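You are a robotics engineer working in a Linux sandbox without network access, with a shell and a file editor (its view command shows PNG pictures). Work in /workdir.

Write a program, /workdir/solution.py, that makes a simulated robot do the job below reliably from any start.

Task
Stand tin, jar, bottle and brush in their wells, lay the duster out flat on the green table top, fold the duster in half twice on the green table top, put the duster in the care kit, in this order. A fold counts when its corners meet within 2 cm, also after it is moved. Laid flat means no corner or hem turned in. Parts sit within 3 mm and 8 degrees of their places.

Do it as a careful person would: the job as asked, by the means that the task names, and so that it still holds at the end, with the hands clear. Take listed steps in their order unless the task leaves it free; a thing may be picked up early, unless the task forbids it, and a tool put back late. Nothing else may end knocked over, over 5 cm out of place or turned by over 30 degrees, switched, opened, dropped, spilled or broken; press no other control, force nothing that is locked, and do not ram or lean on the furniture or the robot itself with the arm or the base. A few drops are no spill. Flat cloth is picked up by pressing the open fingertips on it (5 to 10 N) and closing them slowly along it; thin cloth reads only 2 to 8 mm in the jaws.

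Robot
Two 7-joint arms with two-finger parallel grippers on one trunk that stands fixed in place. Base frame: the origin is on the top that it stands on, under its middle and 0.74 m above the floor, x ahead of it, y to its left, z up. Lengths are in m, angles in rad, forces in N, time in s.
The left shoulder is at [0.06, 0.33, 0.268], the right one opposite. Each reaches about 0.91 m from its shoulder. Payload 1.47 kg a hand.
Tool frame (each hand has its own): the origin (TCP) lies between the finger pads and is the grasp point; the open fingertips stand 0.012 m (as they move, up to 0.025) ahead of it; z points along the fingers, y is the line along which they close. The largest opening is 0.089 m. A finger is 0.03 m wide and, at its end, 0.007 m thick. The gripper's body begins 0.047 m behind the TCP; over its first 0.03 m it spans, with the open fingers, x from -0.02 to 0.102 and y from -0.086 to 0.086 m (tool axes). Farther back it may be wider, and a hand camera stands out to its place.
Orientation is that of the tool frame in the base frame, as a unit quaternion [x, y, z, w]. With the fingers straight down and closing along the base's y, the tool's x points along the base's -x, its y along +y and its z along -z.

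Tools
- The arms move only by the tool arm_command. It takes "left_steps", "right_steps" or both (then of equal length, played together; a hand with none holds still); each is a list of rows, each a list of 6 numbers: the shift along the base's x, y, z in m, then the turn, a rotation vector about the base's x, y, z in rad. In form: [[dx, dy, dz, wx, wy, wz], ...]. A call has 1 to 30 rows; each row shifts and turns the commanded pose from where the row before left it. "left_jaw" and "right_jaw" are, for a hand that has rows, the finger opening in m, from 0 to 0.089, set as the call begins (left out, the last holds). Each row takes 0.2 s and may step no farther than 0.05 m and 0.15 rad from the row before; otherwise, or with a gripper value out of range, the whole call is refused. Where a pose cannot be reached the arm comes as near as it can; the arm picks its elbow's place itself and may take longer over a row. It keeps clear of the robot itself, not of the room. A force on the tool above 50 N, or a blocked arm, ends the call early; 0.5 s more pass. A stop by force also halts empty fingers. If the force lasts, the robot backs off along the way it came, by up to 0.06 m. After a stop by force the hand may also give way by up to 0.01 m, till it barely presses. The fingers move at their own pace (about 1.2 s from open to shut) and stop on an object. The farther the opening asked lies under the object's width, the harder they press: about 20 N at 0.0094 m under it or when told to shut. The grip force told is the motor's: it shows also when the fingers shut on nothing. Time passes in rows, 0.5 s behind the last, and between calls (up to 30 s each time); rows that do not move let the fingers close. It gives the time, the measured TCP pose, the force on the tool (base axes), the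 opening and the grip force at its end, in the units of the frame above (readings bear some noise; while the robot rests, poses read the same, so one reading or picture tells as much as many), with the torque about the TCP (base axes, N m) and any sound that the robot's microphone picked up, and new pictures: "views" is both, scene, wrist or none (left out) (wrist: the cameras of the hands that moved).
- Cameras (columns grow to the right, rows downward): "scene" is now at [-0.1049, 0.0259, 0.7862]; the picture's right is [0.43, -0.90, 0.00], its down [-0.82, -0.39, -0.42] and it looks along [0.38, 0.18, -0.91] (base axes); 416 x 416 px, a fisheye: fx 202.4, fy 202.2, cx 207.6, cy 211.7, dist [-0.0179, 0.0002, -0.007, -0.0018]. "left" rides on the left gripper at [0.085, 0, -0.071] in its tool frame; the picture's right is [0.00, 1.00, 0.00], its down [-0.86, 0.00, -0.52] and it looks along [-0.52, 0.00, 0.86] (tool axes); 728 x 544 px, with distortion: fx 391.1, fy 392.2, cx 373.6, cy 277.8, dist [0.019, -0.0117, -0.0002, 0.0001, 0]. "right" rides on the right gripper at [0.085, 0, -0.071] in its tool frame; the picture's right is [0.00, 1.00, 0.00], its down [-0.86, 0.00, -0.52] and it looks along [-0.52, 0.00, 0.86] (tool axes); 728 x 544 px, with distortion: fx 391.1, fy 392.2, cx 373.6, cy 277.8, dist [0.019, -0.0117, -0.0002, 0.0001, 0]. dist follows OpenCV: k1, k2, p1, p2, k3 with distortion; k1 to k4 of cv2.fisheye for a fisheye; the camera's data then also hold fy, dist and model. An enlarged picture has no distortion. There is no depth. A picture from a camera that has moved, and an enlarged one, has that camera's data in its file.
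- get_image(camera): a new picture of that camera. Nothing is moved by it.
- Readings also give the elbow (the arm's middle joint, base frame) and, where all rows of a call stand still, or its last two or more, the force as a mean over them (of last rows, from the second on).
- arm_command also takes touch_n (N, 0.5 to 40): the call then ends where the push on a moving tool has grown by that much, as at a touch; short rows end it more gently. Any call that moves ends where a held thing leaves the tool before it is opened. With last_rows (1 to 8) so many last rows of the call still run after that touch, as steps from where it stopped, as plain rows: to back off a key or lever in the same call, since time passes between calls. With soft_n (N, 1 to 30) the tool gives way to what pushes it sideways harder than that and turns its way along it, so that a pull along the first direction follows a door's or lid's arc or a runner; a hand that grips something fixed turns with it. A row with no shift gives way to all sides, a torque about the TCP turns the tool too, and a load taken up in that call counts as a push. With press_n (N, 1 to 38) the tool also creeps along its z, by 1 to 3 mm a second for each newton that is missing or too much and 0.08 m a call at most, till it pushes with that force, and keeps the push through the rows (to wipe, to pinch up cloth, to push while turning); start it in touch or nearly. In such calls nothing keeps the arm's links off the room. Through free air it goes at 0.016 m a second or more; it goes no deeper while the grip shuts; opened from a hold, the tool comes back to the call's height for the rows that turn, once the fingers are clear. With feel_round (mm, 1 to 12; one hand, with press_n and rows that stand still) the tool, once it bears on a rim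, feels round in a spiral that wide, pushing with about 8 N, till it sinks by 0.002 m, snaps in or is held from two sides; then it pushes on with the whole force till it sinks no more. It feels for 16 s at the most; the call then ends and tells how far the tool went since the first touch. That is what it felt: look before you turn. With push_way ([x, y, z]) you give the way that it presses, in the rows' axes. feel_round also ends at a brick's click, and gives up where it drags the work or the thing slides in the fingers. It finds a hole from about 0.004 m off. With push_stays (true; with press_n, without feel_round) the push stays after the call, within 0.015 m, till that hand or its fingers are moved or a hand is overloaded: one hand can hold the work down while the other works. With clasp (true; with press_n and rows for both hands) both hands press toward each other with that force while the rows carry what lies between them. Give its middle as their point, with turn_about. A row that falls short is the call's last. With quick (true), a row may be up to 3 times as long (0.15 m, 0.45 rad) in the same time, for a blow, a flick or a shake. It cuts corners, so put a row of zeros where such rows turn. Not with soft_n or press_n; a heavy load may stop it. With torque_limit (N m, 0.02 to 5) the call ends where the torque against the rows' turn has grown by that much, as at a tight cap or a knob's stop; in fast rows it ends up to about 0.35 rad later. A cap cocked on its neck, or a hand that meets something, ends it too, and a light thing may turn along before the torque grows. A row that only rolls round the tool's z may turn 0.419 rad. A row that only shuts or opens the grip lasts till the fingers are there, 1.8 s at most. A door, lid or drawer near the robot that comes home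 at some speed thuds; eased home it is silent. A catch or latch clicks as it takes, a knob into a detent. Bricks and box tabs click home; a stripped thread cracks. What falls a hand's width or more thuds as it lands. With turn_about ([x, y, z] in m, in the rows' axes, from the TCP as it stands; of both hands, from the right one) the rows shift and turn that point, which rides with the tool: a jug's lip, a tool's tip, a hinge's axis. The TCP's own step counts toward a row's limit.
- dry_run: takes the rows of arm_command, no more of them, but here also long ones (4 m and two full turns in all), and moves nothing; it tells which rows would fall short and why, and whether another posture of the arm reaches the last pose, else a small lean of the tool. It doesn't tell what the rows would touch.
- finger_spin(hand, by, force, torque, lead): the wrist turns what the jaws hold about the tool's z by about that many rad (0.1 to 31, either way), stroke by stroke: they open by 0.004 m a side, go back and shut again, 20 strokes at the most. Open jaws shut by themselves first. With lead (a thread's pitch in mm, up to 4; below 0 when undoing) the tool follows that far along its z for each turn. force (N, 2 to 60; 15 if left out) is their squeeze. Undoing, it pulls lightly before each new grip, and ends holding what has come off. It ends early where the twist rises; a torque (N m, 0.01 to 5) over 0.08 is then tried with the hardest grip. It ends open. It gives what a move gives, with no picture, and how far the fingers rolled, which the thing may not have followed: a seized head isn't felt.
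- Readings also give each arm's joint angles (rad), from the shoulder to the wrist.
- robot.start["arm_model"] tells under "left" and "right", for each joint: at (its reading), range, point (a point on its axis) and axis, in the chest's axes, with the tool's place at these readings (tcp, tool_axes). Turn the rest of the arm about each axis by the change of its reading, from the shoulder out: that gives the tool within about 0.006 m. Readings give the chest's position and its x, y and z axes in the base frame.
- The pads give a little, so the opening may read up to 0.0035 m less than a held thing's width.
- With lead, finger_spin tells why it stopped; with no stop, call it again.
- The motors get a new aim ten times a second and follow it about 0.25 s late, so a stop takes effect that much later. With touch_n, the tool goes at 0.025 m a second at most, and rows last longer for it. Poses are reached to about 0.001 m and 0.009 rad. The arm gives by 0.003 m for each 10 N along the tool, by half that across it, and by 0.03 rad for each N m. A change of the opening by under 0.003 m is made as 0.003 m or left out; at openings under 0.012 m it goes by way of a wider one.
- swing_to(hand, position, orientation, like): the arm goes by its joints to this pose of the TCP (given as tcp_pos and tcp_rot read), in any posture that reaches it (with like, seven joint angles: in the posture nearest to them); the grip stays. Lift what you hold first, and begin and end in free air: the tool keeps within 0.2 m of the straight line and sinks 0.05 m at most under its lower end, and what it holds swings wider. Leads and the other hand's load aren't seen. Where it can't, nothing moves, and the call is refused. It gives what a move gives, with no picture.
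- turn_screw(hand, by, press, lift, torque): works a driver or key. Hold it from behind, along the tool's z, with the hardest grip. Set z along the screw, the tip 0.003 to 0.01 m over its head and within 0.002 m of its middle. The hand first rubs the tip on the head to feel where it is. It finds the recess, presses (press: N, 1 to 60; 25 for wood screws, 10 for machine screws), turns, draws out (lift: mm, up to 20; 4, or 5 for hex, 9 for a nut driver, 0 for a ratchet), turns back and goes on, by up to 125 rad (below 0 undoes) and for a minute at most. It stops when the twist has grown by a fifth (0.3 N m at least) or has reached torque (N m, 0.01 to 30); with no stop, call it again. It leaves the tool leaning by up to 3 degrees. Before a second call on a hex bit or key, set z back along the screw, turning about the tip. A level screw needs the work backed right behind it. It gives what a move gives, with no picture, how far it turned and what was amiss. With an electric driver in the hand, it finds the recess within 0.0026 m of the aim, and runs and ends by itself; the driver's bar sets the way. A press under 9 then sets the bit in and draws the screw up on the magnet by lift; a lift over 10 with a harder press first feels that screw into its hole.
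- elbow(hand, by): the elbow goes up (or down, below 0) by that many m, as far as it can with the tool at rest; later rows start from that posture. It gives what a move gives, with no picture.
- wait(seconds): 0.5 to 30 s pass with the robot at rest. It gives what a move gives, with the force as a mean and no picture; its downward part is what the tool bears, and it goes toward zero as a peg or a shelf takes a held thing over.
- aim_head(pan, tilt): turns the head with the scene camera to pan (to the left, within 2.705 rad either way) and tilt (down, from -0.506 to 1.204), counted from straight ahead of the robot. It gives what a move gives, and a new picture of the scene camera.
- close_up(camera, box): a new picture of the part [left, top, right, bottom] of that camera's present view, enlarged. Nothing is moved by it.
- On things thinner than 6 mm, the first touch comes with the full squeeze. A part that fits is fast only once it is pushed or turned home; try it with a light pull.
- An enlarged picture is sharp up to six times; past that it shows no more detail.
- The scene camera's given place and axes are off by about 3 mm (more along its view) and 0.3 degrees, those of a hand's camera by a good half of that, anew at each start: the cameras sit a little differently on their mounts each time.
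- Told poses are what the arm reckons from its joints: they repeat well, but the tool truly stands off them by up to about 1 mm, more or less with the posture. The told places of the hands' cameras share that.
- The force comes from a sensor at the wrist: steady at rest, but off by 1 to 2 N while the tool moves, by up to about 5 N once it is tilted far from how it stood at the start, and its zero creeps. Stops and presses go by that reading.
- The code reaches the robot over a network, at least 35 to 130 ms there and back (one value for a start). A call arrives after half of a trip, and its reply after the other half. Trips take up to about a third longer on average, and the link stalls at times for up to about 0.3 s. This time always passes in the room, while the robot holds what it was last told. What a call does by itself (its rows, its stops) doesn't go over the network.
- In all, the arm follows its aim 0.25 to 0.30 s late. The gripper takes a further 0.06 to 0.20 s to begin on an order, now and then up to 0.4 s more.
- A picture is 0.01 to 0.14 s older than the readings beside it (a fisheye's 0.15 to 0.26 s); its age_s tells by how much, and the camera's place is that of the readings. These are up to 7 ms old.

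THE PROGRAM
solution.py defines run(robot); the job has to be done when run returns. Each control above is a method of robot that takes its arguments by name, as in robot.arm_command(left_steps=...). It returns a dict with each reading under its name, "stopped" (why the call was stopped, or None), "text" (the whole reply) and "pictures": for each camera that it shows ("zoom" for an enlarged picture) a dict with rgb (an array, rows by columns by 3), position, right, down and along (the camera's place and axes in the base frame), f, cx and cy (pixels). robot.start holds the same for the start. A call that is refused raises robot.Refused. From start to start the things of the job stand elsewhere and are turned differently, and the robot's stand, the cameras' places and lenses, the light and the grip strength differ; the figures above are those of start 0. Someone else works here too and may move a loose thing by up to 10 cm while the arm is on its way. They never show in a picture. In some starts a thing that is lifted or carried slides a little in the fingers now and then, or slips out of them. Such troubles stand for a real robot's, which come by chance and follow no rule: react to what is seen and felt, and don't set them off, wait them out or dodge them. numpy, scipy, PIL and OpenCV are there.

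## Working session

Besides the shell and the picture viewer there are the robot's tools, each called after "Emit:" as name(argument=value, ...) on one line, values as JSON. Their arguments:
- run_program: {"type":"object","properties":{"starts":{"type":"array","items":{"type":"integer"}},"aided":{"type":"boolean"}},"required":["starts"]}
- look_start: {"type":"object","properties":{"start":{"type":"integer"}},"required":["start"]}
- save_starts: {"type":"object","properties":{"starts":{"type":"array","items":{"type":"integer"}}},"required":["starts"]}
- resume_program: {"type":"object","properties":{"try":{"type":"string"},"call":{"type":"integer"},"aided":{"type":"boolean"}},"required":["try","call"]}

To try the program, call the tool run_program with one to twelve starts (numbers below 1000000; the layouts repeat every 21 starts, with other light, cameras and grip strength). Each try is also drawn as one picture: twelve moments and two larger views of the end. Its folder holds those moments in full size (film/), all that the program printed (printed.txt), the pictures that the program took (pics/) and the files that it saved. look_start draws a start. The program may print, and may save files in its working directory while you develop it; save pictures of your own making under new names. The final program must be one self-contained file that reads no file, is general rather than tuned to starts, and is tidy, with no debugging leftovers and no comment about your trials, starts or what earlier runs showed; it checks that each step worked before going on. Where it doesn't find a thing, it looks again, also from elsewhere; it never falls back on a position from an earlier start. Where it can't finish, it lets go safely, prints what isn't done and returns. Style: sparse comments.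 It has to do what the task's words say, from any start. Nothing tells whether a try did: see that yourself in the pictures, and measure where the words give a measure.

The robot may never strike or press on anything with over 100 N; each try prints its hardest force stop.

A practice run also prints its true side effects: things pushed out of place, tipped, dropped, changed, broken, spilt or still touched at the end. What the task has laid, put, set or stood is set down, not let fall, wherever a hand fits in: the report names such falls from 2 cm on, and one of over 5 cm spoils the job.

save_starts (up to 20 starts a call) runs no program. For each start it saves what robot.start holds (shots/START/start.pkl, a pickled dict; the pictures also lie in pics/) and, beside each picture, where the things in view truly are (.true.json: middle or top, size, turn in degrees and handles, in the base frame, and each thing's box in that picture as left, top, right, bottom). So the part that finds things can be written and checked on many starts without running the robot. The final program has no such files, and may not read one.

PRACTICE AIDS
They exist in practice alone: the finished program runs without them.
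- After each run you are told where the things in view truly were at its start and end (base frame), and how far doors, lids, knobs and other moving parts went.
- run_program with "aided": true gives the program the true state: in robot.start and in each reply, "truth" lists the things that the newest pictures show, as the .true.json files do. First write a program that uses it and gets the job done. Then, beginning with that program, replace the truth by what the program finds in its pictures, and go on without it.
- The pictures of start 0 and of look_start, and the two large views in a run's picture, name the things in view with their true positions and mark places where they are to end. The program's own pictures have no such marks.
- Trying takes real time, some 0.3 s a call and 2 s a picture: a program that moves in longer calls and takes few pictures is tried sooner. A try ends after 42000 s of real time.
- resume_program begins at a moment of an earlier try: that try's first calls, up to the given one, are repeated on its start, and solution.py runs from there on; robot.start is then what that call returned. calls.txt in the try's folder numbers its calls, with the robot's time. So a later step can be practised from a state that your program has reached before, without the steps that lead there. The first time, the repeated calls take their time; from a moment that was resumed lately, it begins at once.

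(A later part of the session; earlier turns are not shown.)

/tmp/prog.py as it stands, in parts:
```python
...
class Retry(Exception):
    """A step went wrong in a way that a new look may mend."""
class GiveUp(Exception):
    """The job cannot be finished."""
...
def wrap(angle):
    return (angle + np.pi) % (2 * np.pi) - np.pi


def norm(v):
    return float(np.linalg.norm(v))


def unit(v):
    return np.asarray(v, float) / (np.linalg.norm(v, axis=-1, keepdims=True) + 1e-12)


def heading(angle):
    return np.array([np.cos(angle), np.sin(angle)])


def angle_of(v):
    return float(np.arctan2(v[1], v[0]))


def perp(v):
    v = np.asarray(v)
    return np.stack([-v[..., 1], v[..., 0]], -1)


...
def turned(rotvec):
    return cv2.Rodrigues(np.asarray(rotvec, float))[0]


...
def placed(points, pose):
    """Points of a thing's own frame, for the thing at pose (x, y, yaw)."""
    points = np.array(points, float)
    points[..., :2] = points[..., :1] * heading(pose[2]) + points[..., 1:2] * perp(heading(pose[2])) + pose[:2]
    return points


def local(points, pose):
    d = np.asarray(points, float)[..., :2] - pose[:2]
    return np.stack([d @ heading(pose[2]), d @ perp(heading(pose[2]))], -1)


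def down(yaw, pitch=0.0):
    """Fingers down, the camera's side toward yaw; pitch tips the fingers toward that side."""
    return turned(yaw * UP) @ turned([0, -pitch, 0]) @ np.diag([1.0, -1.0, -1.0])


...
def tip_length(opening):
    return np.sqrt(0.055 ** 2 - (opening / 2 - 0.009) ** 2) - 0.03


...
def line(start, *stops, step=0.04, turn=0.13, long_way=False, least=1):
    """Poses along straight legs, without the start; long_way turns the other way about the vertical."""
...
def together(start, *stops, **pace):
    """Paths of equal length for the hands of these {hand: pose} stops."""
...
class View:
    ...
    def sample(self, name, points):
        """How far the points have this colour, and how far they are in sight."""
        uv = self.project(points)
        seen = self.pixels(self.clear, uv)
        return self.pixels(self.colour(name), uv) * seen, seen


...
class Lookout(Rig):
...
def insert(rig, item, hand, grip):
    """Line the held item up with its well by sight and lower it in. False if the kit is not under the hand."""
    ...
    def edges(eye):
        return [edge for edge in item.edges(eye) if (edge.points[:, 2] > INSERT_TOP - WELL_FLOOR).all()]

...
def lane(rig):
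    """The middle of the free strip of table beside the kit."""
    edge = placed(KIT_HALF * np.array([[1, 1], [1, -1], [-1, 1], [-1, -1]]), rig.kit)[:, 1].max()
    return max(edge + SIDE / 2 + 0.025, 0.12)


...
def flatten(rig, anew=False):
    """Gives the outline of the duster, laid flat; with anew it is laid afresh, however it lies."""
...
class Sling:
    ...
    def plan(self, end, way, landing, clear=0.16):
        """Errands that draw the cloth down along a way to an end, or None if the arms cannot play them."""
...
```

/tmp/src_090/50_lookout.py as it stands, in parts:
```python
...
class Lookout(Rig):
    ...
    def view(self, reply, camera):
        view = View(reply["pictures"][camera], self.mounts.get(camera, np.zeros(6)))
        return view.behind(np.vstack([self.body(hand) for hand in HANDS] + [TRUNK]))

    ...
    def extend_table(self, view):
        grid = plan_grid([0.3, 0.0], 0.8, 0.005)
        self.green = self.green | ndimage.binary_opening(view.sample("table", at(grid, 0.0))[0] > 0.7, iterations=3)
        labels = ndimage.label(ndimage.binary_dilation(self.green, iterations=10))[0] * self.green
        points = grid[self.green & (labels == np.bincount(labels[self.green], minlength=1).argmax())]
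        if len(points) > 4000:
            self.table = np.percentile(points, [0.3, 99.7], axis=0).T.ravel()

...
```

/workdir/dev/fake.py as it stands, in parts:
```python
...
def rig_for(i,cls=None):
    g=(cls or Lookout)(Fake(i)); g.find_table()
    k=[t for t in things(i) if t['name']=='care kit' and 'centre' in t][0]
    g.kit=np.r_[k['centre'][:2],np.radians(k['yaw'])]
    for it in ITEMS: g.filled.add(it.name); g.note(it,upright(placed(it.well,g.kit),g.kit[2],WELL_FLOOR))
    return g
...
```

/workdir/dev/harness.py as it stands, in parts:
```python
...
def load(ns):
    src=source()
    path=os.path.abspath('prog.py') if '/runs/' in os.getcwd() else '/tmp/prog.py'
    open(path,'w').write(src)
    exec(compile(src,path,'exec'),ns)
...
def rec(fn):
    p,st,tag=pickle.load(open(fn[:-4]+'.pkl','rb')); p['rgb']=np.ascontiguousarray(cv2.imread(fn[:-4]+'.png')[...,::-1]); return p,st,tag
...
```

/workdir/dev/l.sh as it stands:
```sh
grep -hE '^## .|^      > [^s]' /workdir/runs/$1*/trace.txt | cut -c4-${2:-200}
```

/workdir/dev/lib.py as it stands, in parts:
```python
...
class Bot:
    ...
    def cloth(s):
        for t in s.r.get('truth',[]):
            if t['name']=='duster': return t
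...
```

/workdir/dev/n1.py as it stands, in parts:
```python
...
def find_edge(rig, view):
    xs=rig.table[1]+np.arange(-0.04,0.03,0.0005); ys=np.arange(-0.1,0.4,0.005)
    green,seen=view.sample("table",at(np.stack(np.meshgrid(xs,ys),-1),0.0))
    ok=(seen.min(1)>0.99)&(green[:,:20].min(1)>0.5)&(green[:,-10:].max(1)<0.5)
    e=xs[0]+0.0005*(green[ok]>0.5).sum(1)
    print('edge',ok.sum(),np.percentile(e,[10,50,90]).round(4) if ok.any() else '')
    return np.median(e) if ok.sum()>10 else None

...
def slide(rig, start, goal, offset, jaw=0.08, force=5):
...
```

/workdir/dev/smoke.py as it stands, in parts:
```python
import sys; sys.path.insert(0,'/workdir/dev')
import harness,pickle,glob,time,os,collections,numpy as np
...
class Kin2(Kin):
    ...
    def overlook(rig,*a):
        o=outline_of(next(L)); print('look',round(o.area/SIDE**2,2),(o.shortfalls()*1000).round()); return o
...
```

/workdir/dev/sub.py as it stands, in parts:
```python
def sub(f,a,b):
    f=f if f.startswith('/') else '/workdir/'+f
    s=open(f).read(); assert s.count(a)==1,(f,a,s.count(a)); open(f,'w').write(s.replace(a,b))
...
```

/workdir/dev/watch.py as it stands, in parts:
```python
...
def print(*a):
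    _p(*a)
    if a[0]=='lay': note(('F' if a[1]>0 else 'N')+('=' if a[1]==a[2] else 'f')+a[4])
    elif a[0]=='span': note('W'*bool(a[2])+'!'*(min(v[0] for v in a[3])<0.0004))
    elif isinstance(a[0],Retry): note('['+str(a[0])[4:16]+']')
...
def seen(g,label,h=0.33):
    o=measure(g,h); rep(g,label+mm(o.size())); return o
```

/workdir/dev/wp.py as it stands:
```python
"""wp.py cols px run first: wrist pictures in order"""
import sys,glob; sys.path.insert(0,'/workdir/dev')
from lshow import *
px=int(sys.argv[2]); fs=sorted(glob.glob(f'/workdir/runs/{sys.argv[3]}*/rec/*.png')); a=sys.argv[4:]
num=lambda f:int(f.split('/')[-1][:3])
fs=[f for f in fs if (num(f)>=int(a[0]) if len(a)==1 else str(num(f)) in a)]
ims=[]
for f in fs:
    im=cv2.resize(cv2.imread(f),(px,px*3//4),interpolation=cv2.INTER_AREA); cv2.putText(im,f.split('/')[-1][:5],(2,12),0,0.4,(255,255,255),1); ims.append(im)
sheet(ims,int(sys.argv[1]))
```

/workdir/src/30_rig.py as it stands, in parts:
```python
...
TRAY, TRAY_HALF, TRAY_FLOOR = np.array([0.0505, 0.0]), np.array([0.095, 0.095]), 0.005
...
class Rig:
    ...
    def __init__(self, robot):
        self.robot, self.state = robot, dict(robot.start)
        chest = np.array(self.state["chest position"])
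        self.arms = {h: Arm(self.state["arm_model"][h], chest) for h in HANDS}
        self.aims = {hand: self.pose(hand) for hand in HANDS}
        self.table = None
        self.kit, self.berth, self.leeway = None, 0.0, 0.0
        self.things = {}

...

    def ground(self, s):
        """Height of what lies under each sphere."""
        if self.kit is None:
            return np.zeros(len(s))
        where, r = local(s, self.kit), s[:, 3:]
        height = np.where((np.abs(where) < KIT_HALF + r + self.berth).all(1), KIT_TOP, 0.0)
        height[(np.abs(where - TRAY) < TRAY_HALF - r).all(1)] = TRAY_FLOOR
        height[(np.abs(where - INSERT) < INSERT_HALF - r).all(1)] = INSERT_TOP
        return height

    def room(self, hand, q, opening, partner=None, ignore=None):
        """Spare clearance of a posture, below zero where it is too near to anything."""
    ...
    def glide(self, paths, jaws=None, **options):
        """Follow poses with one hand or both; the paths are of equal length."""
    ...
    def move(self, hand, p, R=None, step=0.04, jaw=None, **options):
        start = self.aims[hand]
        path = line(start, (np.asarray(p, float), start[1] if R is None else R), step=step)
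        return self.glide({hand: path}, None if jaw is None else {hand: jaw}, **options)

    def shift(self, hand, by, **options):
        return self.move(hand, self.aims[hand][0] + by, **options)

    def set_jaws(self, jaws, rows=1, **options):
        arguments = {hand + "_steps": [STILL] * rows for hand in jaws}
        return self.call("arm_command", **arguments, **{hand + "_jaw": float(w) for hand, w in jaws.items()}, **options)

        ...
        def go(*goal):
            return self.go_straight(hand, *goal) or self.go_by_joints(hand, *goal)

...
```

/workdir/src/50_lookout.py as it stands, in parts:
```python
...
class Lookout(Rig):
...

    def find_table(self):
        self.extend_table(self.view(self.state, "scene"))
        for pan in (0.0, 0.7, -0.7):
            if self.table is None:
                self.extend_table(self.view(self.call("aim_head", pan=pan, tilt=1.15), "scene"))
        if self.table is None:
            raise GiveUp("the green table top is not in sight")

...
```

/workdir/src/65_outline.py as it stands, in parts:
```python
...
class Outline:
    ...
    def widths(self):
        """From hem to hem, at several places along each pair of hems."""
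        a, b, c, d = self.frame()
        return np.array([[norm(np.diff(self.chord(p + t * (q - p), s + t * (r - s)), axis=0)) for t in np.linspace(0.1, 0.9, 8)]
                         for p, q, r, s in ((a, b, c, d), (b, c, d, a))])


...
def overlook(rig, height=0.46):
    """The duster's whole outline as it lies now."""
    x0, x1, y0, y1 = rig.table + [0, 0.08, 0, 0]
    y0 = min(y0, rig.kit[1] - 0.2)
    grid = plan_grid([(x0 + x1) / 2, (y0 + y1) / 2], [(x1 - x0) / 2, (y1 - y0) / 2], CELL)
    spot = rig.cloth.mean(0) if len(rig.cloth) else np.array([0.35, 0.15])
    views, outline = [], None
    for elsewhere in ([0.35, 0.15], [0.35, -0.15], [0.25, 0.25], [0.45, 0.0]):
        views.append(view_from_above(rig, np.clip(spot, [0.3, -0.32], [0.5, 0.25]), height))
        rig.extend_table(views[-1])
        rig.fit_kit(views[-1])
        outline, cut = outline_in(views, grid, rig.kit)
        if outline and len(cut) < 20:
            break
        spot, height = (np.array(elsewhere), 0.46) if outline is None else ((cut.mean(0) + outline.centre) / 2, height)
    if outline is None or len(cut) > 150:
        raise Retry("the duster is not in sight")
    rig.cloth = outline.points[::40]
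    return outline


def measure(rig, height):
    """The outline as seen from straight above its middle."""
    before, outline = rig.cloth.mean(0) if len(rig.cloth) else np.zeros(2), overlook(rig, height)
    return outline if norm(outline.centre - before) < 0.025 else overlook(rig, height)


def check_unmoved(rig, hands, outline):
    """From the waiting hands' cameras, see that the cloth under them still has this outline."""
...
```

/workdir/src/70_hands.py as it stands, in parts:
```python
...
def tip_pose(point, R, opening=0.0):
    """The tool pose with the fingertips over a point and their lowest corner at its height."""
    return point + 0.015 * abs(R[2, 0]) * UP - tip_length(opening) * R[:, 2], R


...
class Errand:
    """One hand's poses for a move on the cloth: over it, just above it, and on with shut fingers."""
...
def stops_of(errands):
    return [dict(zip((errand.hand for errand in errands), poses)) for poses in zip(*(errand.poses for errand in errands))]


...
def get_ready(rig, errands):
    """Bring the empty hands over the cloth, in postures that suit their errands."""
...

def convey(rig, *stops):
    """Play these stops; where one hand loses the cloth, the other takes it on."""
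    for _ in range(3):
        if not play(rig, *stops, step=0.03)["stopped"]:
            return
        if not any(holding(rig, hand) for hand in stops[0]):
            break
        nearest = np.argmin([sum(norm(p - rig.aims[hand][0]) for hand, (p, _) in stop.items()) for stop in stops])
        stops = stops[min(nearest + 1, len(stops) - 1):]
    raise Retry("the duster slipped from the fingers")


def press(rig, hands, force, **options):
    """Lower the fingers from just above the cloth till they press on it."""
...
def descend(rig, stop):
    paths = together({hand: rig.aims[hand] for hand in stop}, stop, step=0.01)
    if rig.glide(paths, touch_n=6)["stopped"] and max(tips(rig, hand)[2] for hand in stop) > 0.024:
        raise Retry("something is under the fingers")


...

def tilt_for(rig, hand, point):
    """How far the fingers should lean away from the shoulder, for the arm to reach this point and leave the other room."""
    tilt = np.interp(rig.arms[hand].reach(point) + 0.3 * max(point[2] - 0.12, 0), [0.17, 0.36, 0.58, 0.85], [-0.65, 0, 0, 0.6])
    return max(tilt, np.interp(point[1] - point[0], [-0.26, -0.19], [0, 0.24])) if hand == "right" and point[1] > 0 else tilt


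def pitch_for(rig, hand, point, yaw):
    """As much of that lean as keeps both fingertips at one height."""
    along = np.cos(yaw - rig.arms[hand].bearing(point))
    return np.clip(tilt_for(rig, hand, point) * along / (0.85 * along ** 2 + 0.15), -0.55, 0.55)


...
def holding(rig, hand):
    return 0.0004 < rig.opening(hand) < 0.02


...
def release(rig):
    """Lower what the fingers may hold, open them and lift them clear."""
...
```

```bash
cd /workdir && sh dev/l.sh 114 220;  python dev/wp.py 5 300 114 4
```

```text
look n=2 area 0.980 sides [282 280 281 285] 0.96 (array([-0.,  4.,  1.,  3.]), array([282., 285.]), array([287., 290.]))
look n=4 area 0.981 sides [280 280 282 285] 0.96 (array([2., 4., 1., 3.]), array([281., 285.]), array([286., 290.]))
edge 88 [0.5945 0.5955 0.597 ]
0.28549999999899756 0.2931131273508072
look n=18 area 0.939 sides [273 278 273 286] 0.93 (array([ 3., -1.,  4., -1.]), array([280., 272.]), array([290., 284.]))
plan [475,117,5] [((0.65, 0.65, 0.65), np.float64(0.0008)), ((0.65, 0.65, 0.65), np.float64(0.002))]
under n 25 [[619,-30,-5],[612,260,-9],[326,258,5],[332,-24,1]] tips [[621,239,56],[621,33,-23]] [779,779]
shut n 30 [[612,-16,35],[614,257,-9],[327,259,5],[332,-24,1]] tips [[621,239,56],[617,4,4]] [779,15]
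under n 32 [[612,-16,35],[614,257,-9],[327,259,5],[332,-24,1]] tips [[621,203,-23],[617,4,4]] [779,15]
shut n 37 [[612,-16,34],[615,247,26],[327,259,5],[332,-24,1]] tips [[617,231,4],[617,5,4]] [15,15]
fold0 n 39 [[481,-19,123],[478,244,119],[329,258,5],[332,-24,1]] tips [[475,221,104],[476,13,104]] [15,15]
fold6 n 41 [[354,-20,37],[345,248,30],[326,258,2],[325,-26,1]] tips [[333,232,12],[335,1,12]] [15,15]
off n 43 [[331,-34,4],[328,256,5],[327,259,3],[325,-26,1]] tips [[334,258,98],[337,-25,98]] [198,198]
look n=50 area 0.503 sides [139 286 131 291] 0.51 
F1[146,295] 03:10/10[6,-8,3] 12:3/4[1,-3,2] top 0.015
look n=60 area 0.497 sides [140 279 128 283] 0.49 
slid[146,295] 03:11/11[8,7,-3] 12:5/5[5,0,2] top 0.01
plan [478,115,-62] [((0.8, 1.1, 0.75), np.float64(0.0069)), ((0.8, 1.1, 0.75), np.float64(0.0011))]
under n 69 [[624,41,-6],[334,51,5],[329,51,3],[616,34,-3]] tips [[625,161,62],[622,88,-18]] [779,775]
shut n 74 [[615,39,29],[334,51,5],[329,52,3],[612,40,27]] tips [[625,161,62],[617,61,4]] [779,19]
under n 76 [[615,39,29],[334,51,5],[329,52,3],[612,40,27]] tips [[622,125,-18],[617,61,4]] [779,19]
shut n 81 [[615,39,29],[334,52,5],[330,52,4],[612,40,27]] tips [[617,151,4],[617,61,5]] [19,19]
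fold0 n 84 [[474,39,114],[335,51,5],[330,51,3],[475,42,113]] tips [[481,157,109],[475,73,109]] [19,19]
fold6 n 86 [[348,55,43],[335,52,6],[331,52,4],[344,58,42]] tips [[345,169,22],[334,78,22]] [19,19]
off n 88 [[320,51,6],[336,50,3],[331,51,2],[325,50,11]] tips [[348,196,109],[334,51,109]] [201,201]
look n=93 area 0.256 sides [141 139 148 145] 0.25 
F2[149,151] 16/16 [[-8,0,6],[8,-1,3],[3,0,2],[-3,-1,11]] top 0.023
```

View /workdir/viz/m.png

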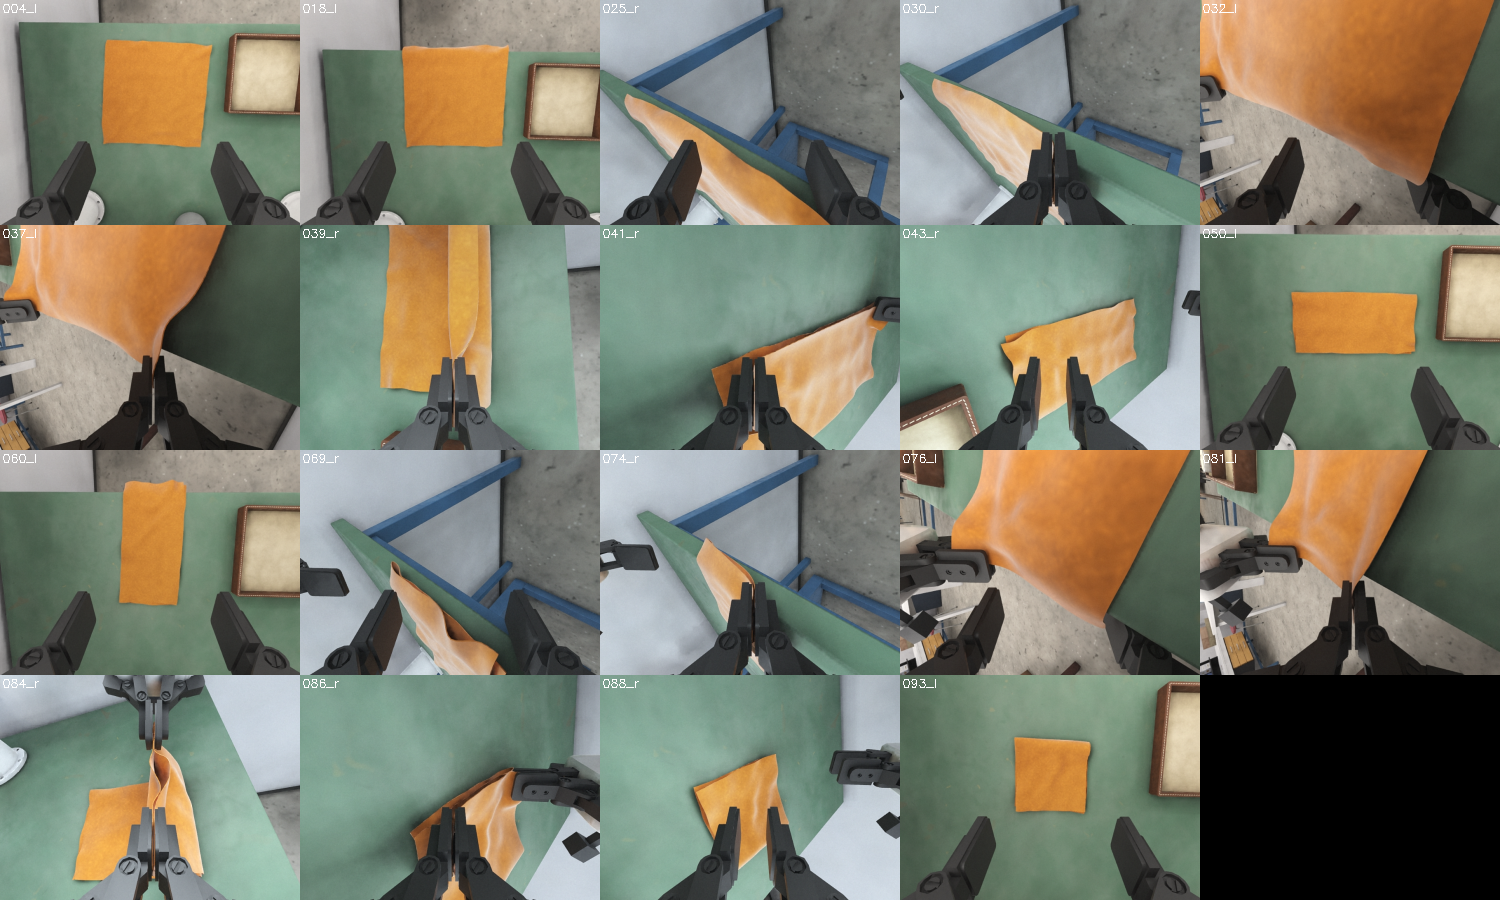

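```bash
cd /workdir && cp src/85_fold.py dev/old_sling.txt && cat > src/85_fold.py <<'EOF'
# ---------------------------------------------------------------- folding and packing

OVERHANG, SCOOP_JAW = 0.028, 0.078
# Ways of the lower fingertip, as (distance outward, height) and for the scoop also the opening.
SCOOP = ((0.042, 0.04, SCOOP_JAW), (0.042, -0.04, SCOOP_JAW), (0.005, -0.04, SCOOP_JAW), (0, -0.004, SCOOP_JAW),
         (0, -0.001, 0.045), (0, 0.002, 0.006))
LEAVE = ((0, 0), (0, 0), (0.008, 0.003), (0.016, 0.007), (0.024, 0.013), (0.031, 0.022), (0.033, 0.04), (0.033, 0.08))
# Leans of a folding hand at the start, on top and at the end; the flatter the hand, the less the cloth is strained.
LEANS = ((0.8, 1.1, 0.75), (0.8, 0.9, 0.75), (0.7, 0.8, 0.65), (0.65, 0.65, 0.6), (0.55, 0.55, 0.5), (0.55, 0.55, 0.4))


def flanks(outline, yaw, lengths=None):
    """The middle, direction and length of the outline's left and right side, seen along a heading."""
    frame = outline.frame()
    first = (frame @ heading(yaw - np.pi / 4)).argmax()
    far_right, far_left, near_left, near_right = np.roll(frame, -first, 0)
    nears, ways = np.array([near_left, near_right]), np.array([far_left - near_left, far_right - near_right])
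    lengths = np.linalg.norm(ways, axis=1) if lengths is None else lengths
    return nears + unit(ways) * lengths[:, None] / 2, unit(ways), lengths


def bring_to_edge(rig, outline, yaw, length, y, back):
    """Slide the side that faces yaw a little over the table's far edge; gives the outline and its flanks."""
    middles, ways, lengths = flanks(outline, yaw)
    for _ in range(5):
        ends = middles + ways * length / 2
        yaw = wrap(angle_of(ends[0] - ends[1]) - np.pi / 2)
        if abs(yaw) < 0.08 and (np.abs(ends[:, 0] - rig.edge - OVERHANG) < 0.0055).all() and abs(ends[:, 1].mean() - y) < 0.008:
            return outline, middles, ways
        start, goal = np.r_[ends.mean(0), yaw], np.array([rig.edge + OVERHANG, y, -0.035 * yaw])
        if not slide(rig, placed([-back, 0], start), yaw, placed([-back, 0], goal), goal[2]):
            raise Retry("no hand can slide the duster")
        rig.cloth, area = placed([-length / 2, 0], goal)[None], outline.area
        outline = overlook(rig, 0.25 + length / 2)
        middles, ways, _ = flanks(outline, 0.0, lengths)
        if abs(outline.area / area - 1) > 0.16:
            raise Retry("the duster got rumpled")
    raise Retry("the duster does not stay at the table's edge")


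def scooping(hand, point, tilt, yaw, opening=0.0, roll=0.0, pitch=0.0):
    """Fingers that lean in from the hand's own side, with the tip of the lower one at a point."""
    sign = SIGN[hand]
    R = turned(yaw * UP) @ turned([0, pitch, 0]) @ turned([-sign * tilt, 0, 0]) @ down(np.pi * (sign > 0) - sign * roll)
    return point - tip_length(opening) * R[:, 2] + opening / 2 * np.sign(R[2, 1]) * R[:, 1], R


def leaving(p, R):
    """Poses that draw parting fingers out from under the cloth."""
    p, out = p + 0.01 * np.sign(R[2, 1]) * R[:, 1], unit(at(-R[:, 2], 0.0))
    return [(p + distance * out + z * UP, R) for distance, z in LEAVE]


def slip_out(rig, hands):
    rig.glide({hand: leaving(*rig.aims[hand]) for hand in hands}, {hand: 0.022 for hand in hands})


class Scoop:
    """A hold that leaves no crease: one finger goes under a corner that juts out over the table's far edge."""

    def __init__(self, rig, hand, middle, way, tilt, bite=0.027):
        self.rig, self.hand, self.way, self.tilt = rig, hand, way, tilt
        self.out, self.yaw = SIGN[hand] * perp(way), -0.08 * SIGN[hand]
        self.pivot = middle - bite * self.out
        self.reach = (rig.edge + 0.022 - self.pivot[0]) / way[0]
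        self.point = self.pivot + self.reach * way
        self.poses = [scooping(hand, at(self.point + [0, SIGN[hand] * distance], z), tilt, self.yaw, opening)
                      for distance, z, opening in SCOOP]

    def errand(self, poses):
        poses = [self.poses[0], self.poses[-1]] + poses + leaving(*poses[-1])[-3:]
        return Errand(self.rig, self.hand, poses, SCOOP_JAW, True)

    def folding(self, tilts, pitch, top, slack):
        """The errand that turns the corner over, onto the other end of its side."""
        poses = []
        for t in np.linspace(0, 1, 13)[1:]:
            rise = np.sin(np.pi * t)
            point = at(self.pivot + self.reach * np.cos(np.pi * t) * self.way - slack * rise * self.out,
                       0.006 + (top - 0.006) * t + 0.095 * rise)
            tilt, yaw = np.interp(t, [0, 0.4, 0.6, 1], np.array(tilts)[[0, 1, 1, 2]]), self.yaw + 2 * t * (angle_of(self.way) - self.yaw)
            poses.append(scooping(self.hand, point, tilt, yaw, roll=np.pi * t, pitch=pitch * t))
        return self.errand(poses)

    def packing(self, yaw, tilt, size):
        """The errand that lets the packet hang from the corner and lays it in the tray, turned by yaw."""
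        def pose(point, z, turn, tilt):
            return scooping(self.hand, at(point, z), tilt, self.yaw + turn)

        turn, bite = wrap(yaw - angle_of(self.way)), norm(self.pivot - self.point + self.reach * self.way) + 0.03
        place = np.r_[placed(TRAY, self.rig.kit) + 0.005 * perp(heading(yaw)), yaw]
        end, tail = placed([[self.reach, bite - size / 2], [-size / 2, size / 2]], place)
        length, over = norm(end - tail), self.pivot - (size / 2 - bite) * self.out
        poses = [pose(self.point + t * (over - self.point), z, 0, self.tilt) for t, z in ((0.1, 0.06), (1, 0.16), (1, length + 0.05))]
        poses += [pose(over + t * (tail - over), length + 0.05, t * turn, self.tilt + t * (tilt - self.tilt)) for t in (0.33, 0.67, 1)]
        poses += [pose(tail + np.sin(a) * (end - tail), TRAY_FLOOR + 0.012 * np.sin(a) + length * np.cos(a), turn, tilt)
                  for a in np.linspace(0.1, np.pi / 2, 7)]
        return self.errand(poses)

    def take(self):
        rig, hand = self.rig, self.hand
        stops = [{hand: pose} for pose in self.poses]
        if play(rig, *stops[1:3], step=0.02, touch_n=10)["stopped"]:
            rig.edges.append(rig.edge + 0.004)
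            rig.move(hand, *self.poses[0])
            return False
        play(rig, stops[3], step=0.012)
        for stop, (_, _, jaw) in zip(stops[4:], SCOOP[4:]):
            play(rig, stop, step=0.008, jaws={hand: jaw})
        rig.set_jaws({hand: 0.0})
        return holding(rig, hand)


def carry(rig, outline, plans):
    """Take the corners, play the errands and let go. False if the hands cannot get there."""
    errands = [errand for _, errand in plans]
    if not get_ready(rig, errands):
        return False
    check_unmoved(rig, [errands[0].hand], outline)
    if not all(scoop.take() for scoop, _ in plans[::-1]):
        slip_out(rig, [errand.hand for errand in errands if rig.opening(errand.hand) < 0.02] or HANDS[1:])
        raise Retry("the duster's corner is not between the fingers")
    convey(rig, *stops_of(errands)[3:-3], step=0.02)
    slip_out(rig, [errand.hand for errand in errands])
    return True


def fold_plans(rig, middles, ways, top, slack):
    """For each hand the flattest hold that it can fold with, and its errand; None if a hand has none."""
    plans = []
    for hand, middle, way in zip(HANDS, middles, ways):
        scoops = ((Scoop(rig, hand, middle, way, tilts[0]), tilts, pitch) for tilts in LEANS for pitch in (0.0, 0.2, 0.35))
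        options = ((scoop, scoop.folding(tilts, pitch, top, slack)) for scoop, tilts, pitch in scoops)
        plans.append(next((plan for plan in options if plan[1].postures), None))
        if plans[-1] is None:
            return None
    return plans


def fold(rig, outline, side, first):
    """Fold the far end onto the near one. For the second fold the strip is turned first, its open side to the right."""
    width, yaw, back, top, slack = (side, 0.0, 0.06, 0.013, 0.012) if first else (side / 2, -np.pi / 2, 0.1, 0.022, 0.004)
    middles = np.array([[rig.edge + OVERHANG - side / 2, sign * width / 2] for sign in (1, -1)])
    lanes = lane(rig) + (np.array([0.0, 0.008, -0.008, 0.016, 0.03]) if first else np.array([-0.02, 0.0, -0.04]))
    y = next((y for y in lanes if all(fold_plans(rig, middles + [0, y + miss], np.eye(2)[[0, 0]], top, slack)
                                     for miss in (-0.006, 0.006))), lanes[0])
    outline, middles, ways = bring_to_edge(rig, outline, yaw, side, y, back)
    plans = fold_plans(rig, middles, ways, top, slack)
    if not plans or not carry(rig, outline, plans):
        raise Retry("the hands cannot get at the duster's corners")
    rig.cloth = (middles - ways * side / 4).mean(0)[None]


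def pack(rig, outline, side):
    """Take the folded duster by its four corners at once, so that they stay together."""
    outline, middles, ways = bring_to_edge(rig, outline, -np.pi / 2, side / 2, lane(rig) - 0.02, side / 4)
    scoop = Scoop(rig, "right", middles[1], ways[1], 0.75, 0.03)
    yaws = sorted(rig.kit[2] + np.arange(4) * np.pi / 2, key=lambda yaw: abs(wrap(yaw + 1.0)))
    if not any(carry(rig, outline, [(scoop, scoop.packing(yaw, tilt, side / 2))]) for tilt in (0.6, 0.45, 0.3) for yaw in yaws):
        raise Retry("the hand cannot take the duster to the kit")
    rig.cloth = placed(TRAY, rig.kit)[None]


def is_folded(outline, size, play):
    """Whether the outline is a full rectangle of this size; layers that miss each other make it larger."""
    excess = outline.size() - size
    return -0.014 < excess.min() and excess.max() < play and outline.area > 0.88 * np.prod(size)


def put_away(rig):
    """Lay the duster flat, fold it twice and pack it; after a poor fold, begin again."""
    for attempt in range(12):
        try:
            outline = flatten(rig, anew=attempt > 0)
            side, play = np.median(outline.widths()) + 0.002, 0.014 + 0.0005 * attempt
            for first, size in ((True, [side / 2, side]), (False, [side / 2, side / 2])):
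                fold(rig, outline, side, first)
                outline = measure(rig, 0.25 + size[1] / 2)
                if not is_folded(outline, size, play):
                    raise Retry("the duster's corners do not meet")
            pack(rig, outline, side)
            outline = measure(rig, 0.32)
            if is_folded(outline, size, play + 0.002) and box(TRAY_HALF + 0.002, TRAY)(local(outline.rim, rig.kit)).all():
                return
            print("the duster does not lie folded in the tray")
        except Retry as trouble:
            print(trouble)
            release(rig)
    raise GiveUp("the duster does not lie folded in the kit")


EOF
python - <<'EOF'
import sys; sys.path.insert(0,'/workdir/dev')
from sub import *
sub('src/85_fold.py','''    def __init__(self, rig, hand, middle, way, tilt, bite=0.027):
        self.rig, self.hand, self.way, self.tilt = rig, hand, way, tilt''','''    def __init__(self, rig, hand, middle, way, tilt, bite=0.027):
        self.rig, self.hand, self.way, self.tilt, self.bite = rig, hand, way, tilt, bite''')
sub('src/85_fold.py','turn, bite = wrap(yaw - angle_of(self.way)), norm(self.pivot - self.point + self.reach * self.way) + 0.03','turn, bite = wrap(yaw - angle_of(self.way)), self.bite')
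sub('src/70_hands.py','''def convey(rig, *stops):''','''def convey(rig, *stops, step=0.03):''')
sub('src/70_hands.py','if not play(rig, *stops, step=0.03)["stopped"]:','if not play(rig, *stops, step=step)["stopped"]:')
sub('src/70_hands.py','def tilt_for(','''def slide(rig, start, yaw, end, new_yaw, force=5):
    """Press open fingers on the cloth and push it over the table, turning it. False if no hand can."""
    for hand, quarter in itertools.product(HANDS, (0, 2, 1, 3)):
        ends = [(start, yaw + quarter * np.pi / 2), (end, new_yaw + quarter * np.pi / 2)]
        pitch = np.mean([pitch_for(rig, hand, at(point, 0.0), angle) for point, angle in ends])
        poses = [tip_pose(at(ends[k][0], z), down(ends[k][1], pitch), 0.08) for k, z in ((0, 0.06), (0, 0.016), (1, 0.016), (1, 0.07))]
        if get_ready(rig, [Errand(rig, hand, poses, 0.08)]):
            descend(rig, {hand: poses[1]})
            press(rig, [hand], force)
            path = line(rig.aims[hand], (at(poses[2][0], rig.aims[hand][0][2]), poses[2][1]), step=0.012, turn=0.07, least=3)
            rig.glide({hand: path}, press_n=force, push_way=[0, 0, -1])
            rig.shift(hand, 0.06 * UP, step=0.015)
            return True
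    return False


def tilt_for(''')
sub('src/30_rig.py','''        self.table = None
''','''        self.table, self.edges = None, []
''')
sub('src/30_rig.py','''    def ground(self, s):''','''    @property
    def edge(self):
        """Where the table top ends, ahead."""
        return np.median(self.edges[-3:]) if self.edges else self.table[1] + 0.005

    def ground(self, s):''')
sub('src/30_rig.py','''        return height

    def room''','''        return np.where(s[:, 0] - s[:, 3] > self.edge, -0.1, height)

    def room''')
sub('src/50_lookout.py','''    def find_table(self):''','''    def find_edge(self, view):
        """Note where the green ends in a view from above, along the lines that nothing lies on."""
        xs = self.table[1] + np.arange(-0.04, 0.03, 0.0005)
        points = at(np.stack(np.meshgrid(xs, np.arange(-0.15, 0.45, 0.004)), -1), 0.0)
        (green, seen), cloth = view.sample("table", points), view.sample("orange", points)[0]
        free = (seen.min(1) > 0.99) & (cloth.max(1) < 0.5) & (green[:, :20].min(1) > 0.5) & (green[:, -10:].max(1) < 0.5)
        if free.sum() > 20 and view.eye[0] < self.table[1] - 0.03:
            self.edges.append(np.median(xs[(green[free] > 0.5).sum(1)]))

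    def find_table(self):''')
sub('src/65_outline.py','''        rig.extend_table(views[-1])
''','''        rig.extend_table(views[-1])
        rig.find_edge(views[-1])
''')
EOF
cat > /tmp/t.py <<'EOF'
exec(open('/workdir/dev/smoke.py').read().split("if __name__")[0])
import multiprocessing as mp
def job(d):
    i=int(d.split('start')[-1])%21; g=rig_for(i); out=[]
    L=pickle.load(open(d+'/log.pkl','rb'))
    for e in L[:8]:
        p,st,tag=harness.rec(d+'/'+e['pic']); g.state.update(st); g.table=e['table']; g.edges=[]
        g.find_edge(g.view({'pictures':{'left':p}},'left')); out.append(round((g.edges[0]-(0.545 if i in (1,8,17,19) else 0.595))*1000,1) if g.edges else None)
    return d[-12:],i,out
with mp.Pool(8) as P:
    for r in P.map(job,[d for d in sorted(glob.glob('/workdir/runs/09[05]_*')) if os.path.exists(d+'/log.pkl')]): print(*r[:2],[None if v is None else float(v) for v in r[2]])
EOF
nproc; python /tmp/t.py
```

```text
2
090_start106 1 [None, 3.0, 3.7, 3.5, 3.0, None, None, 3.0]
090_start108 3 [None, 8.0, None, None, 7.5, None, 7.0, 7.0]
090_start110 5 [None, 3.0, None, None, None, None, 3.0, None]
090_start112 7 [None, None, 7.5, None, None, None, None, 7.0]
090_start113 8 [None, 5.5, None, 5.0, 5.0, 4.5, 5.0, 5.5]
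090_start115 10 [3.5, None, None, 3.5, 3.0, None, None, 3.5]
090_start116 11 [2.5, 2.0, 2.0, 2.5, None, 2.0, None, None]
090_start117 12 [None, None, None, None, 5.5, 5.0, None, 4.5]
090_start118 13 [None, 2.5, None, None, 4.5, 4.0, None, None]
090_start122 17 [None, 3.5, None, 4.5, None, None, 4.0, None]
090_start124 19 [None, 5.0, None, None, 4.5, 4.5, None, 4.5]
095_start126 0 [None, 4.5, 4.0, 4.5, 5.0, 5.5, 5.5, 5.0]
095_start128 2 [6.5, 7.0, None, 7.0, 6.5, 6.5, None, 6.5]
095_start129 3 [None, 3.5, 3.5, None, 4.0, 3.5, 5.0, 4.5]
095_start130 4 [None, 2.0, 1.5, 2.5, 3.0, 4.5, 1.5, 1.0]
095_start131 5 [None, 0.8, None, None, 3.0, 3.5]
095_start133 7 [None, None, 4.5, 4.0, 2.5, 3.0, 3.5, 3.5]
095_start134 8 [None, 2.0, 1.5, 1.5, 3.0, 1.0, 2.0, 2.0]
095_start135 9 [None, 0.0, 0.0, None, 1.5, 1.0, 0.5, 0.0]
095_start137 11 [5.5, 5.0, None, 5.0, 5.0, 5.0, 5.5, 5.0]
095_start138 12 [None, 5.5, 5.0, 5.0, 4.5, 5.0, 5.0, 5.0]
095_start143 17 [None, 6.0, 6.5, 5.5, 5.5, 7.0, 5.5, 6.5]
095_start145 19 [None, 4.5, 4.5, 4.5, 4.0, 4.0, 4.5, 5.0]
```

```bash
cd /workdir && ls -la src dev | head -120 && wc -l src/*.py
```

```text
dev:
total 292
drwxr-xr-x 3 agent agent 4096 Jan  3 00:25 .
drwxr-xr-x 9 agent agent 4096 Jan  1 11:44 ..
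drwxr-xr-x 2 agent agent 4096 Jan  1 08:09 __pycache__
-rw-r--r-- 1 agent agent 1520 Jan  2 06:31 a1.py
-rw-r--r-- 1 agent agent 1876 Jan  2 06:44 a2.py
-rw-r--r-- 1 agent agent 1531 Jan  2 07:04 a3.py
-rw-r--r-- 1 agent agent 1917 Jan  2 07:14 a4.py
-rw-r--r-- 1 agent agent 1920 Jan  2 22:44 b1.py
-rw-r--r-- 1 agent agent 2149 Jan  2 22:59 b2.py
-rw-r--r-- 1 agent agent 1629 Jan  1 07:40 body.py
-rw-r--r-- 1 agent agent 5965 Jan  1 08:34 bundle.py
-rw-r--r-- 1 agent agent 1488 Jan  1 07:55 colours.py
-rw-r--r-- 1 agent agent 1318 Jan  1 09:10 cshow.py
-rwxr-xr-x 1 agent agent  425 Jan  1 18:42 ctx.sh
-rw-r--r-- 1 agent agent 1504 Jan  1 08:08 edgecol.py
-rw-r--r-- 1 agent agent 3726 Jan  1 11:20 exp.py
-rw-r--r-- 1 agent agent 2143 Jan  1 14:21 fake.py
-rw-r--r-- 1 agent agent 2214 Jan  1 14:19 feas.py
-rw-r--r-- 1 agent agent  905 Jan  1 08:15 find1.py
-rw-r--r-- 1 agent agent 1866 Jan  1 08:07 fit1.py
-rw-r--r-- 1 agent agent 1017 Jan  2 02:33 flatfit.py
-rw-r--r-- 1 agent agent  436 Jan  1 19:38 fold.py
-rw-r--r-- 1 agent agent  492 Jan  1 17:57 full.py
-rw-r--r-- 1 agent agent 1499 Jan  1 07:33 geo.py
-rw-r--r-- 1 agent agent 3347 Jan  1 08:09 harness.py
-rw-r--r-- 1 agent agent 2012 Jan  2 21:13 k1.py
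-rw-r--r-- 1 agent agent  287 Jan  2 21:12 k2.py
-rw-r--r-- 1 agent agent  722 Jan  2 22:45 k3.py
-rw-r--r-- 1 agent agent 1112 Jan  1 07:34 kin.py
-rw-r--r-- 1 agent agent 1142 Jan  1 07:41 kitmeas.py
-rwxr-xr-x 1 agent agent   79 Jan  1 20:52 l.sh
-rw-r--r-- 1 agent agent 5114 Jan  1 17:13 lay.py
-rw-r--r-- 1 agent agent 5477 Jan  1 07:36 lib.py
-rw-r--r-- 1 agent agent 2019 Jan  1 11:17 lshow.py
-rw-r--r-- 1 agent agent 1054 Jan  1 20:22 mirror.py
-rw-r--r-- 1 agent agent  607 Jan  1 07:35 mont.py
-rw-r--r-- 1 agent agent 3348 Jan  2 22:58 n1.py
-rwxr-xr-x 1 agent agent  297 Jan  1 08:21 notes.sh
-rw-r--r-- 1 agent agent 9249 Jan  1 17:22 old_flatten.txt
-rw-r--r-- 1 agent agent 4996 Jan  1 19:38 old_fold.txt
-rw-r--r-- 1 agent agent 6123 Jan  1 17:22 old_hands.txt
-rw-r--r-- 1 agent agent 9960 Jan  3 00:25 old_sling.txt
-rw-r--r-- 1 agent agent 1865 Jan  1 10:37 oshow.py
-rw-r--r-- 1 agent agent  923 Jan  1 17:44 pin.py
-rw-r--r-- 1 agent agent 1410 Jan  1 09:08 seat1.py
-rw-r--r-- 1 agent agent 4022 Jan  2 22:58 smoke.py
-rw-r--r-- 1 agent agent 2111 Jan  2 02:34 stats.py
-rw-r--r-- 1 agent agent  304 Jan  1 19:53 sub.py
-rw-r--r-- 1 agent agent  621 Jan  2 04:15 sum.py
-rwxr-xr-x 1 agent agent  273 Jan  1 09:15 tr.sh
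-rw-r--r-- 1 agent agent 6988 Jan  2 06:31 watch.py
-rw-r--r-- 1 agent agent  549 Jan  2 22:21 wp.py
-rw-r--r-- 1 agent agent  535 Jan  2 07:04 ws.py
-rw-r--r-- 1 agent agent 1373 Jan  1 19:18 x1.py
-rw-r--r-- 1 agent agent  606 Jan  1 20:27 x2.py
-rw-r--r-- 1 agent agent 1609 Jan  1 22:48 x3.py
-rw-r--r-- 1 agent agent 2260 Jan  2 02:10 x4.py
-rw-r--r-- 1 agent agent 1402 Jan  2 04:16 x5.py
-rw-r--r-- 1 agent agent 1648 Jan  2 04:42 x6.py
-rw-r--r-- 1 agent agent 1620 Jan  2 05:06 y1.py
-rw-r--r-- 1 agent agent 1690 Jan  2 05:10 y2.py
-rw-r--r-- 1 agent agent 2555 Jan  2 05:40 y3.py
-rw-r--r-- 1 agent agent  559 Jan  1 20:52 zs.py

src:
total 132
drwxr-xr-x 2 agent agent  4096 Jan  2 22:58 .
drwxr-xr-x 9 agent agent  4096 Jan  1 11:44 ..
-rw-r--r-- 1 agent agent  2450 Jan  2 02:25 10_head.py
-rw-r--r-- 1 agent agent  6763 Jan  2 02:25 20_arm.py
-rw-r--r-- 1 agent agent 14183 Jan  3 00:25 30_rig.py
-rw-r--r-- 1 agent agent  9419 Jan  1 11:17 40_view.py
-rw-r--r-- 1 agent agent  6457 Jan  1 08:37 45_models.py
-rw-r--r-- 1 agent agent  7771 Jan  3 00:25 50_lookout.py
-rw-r--r-- 1 agent agent 14047 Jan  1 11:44 60_items.py
-rw-r--r-- 1 agent agent  8281 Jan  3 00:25 65_outline.py
-rw-r--r-- 1 agent agent 11306 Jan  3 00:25 70_hands.py
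-rw-r--r-- 1 agent agent  9503 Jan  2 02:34 80_flatten.py
-rw-r--r-- 1 agent agent 10511 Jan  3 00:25 85_fold.py
-rw-r--r-- 1 agent agent   150 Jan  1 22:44 90_run.py
   109 src/10_head.py
   142 src/20_arm.py
   276 src/30_rig.py
   173 src/40_view.py
   135 src/45_models.py
   155 src/50_lookout.py
   278 src/60_items.py
   162 src/65_outline.py
   252 src/70_hands.py
   188 src/80_flatten.py
   191 src/85_fold.py
     7 src/90_run.py
  2068 total
```

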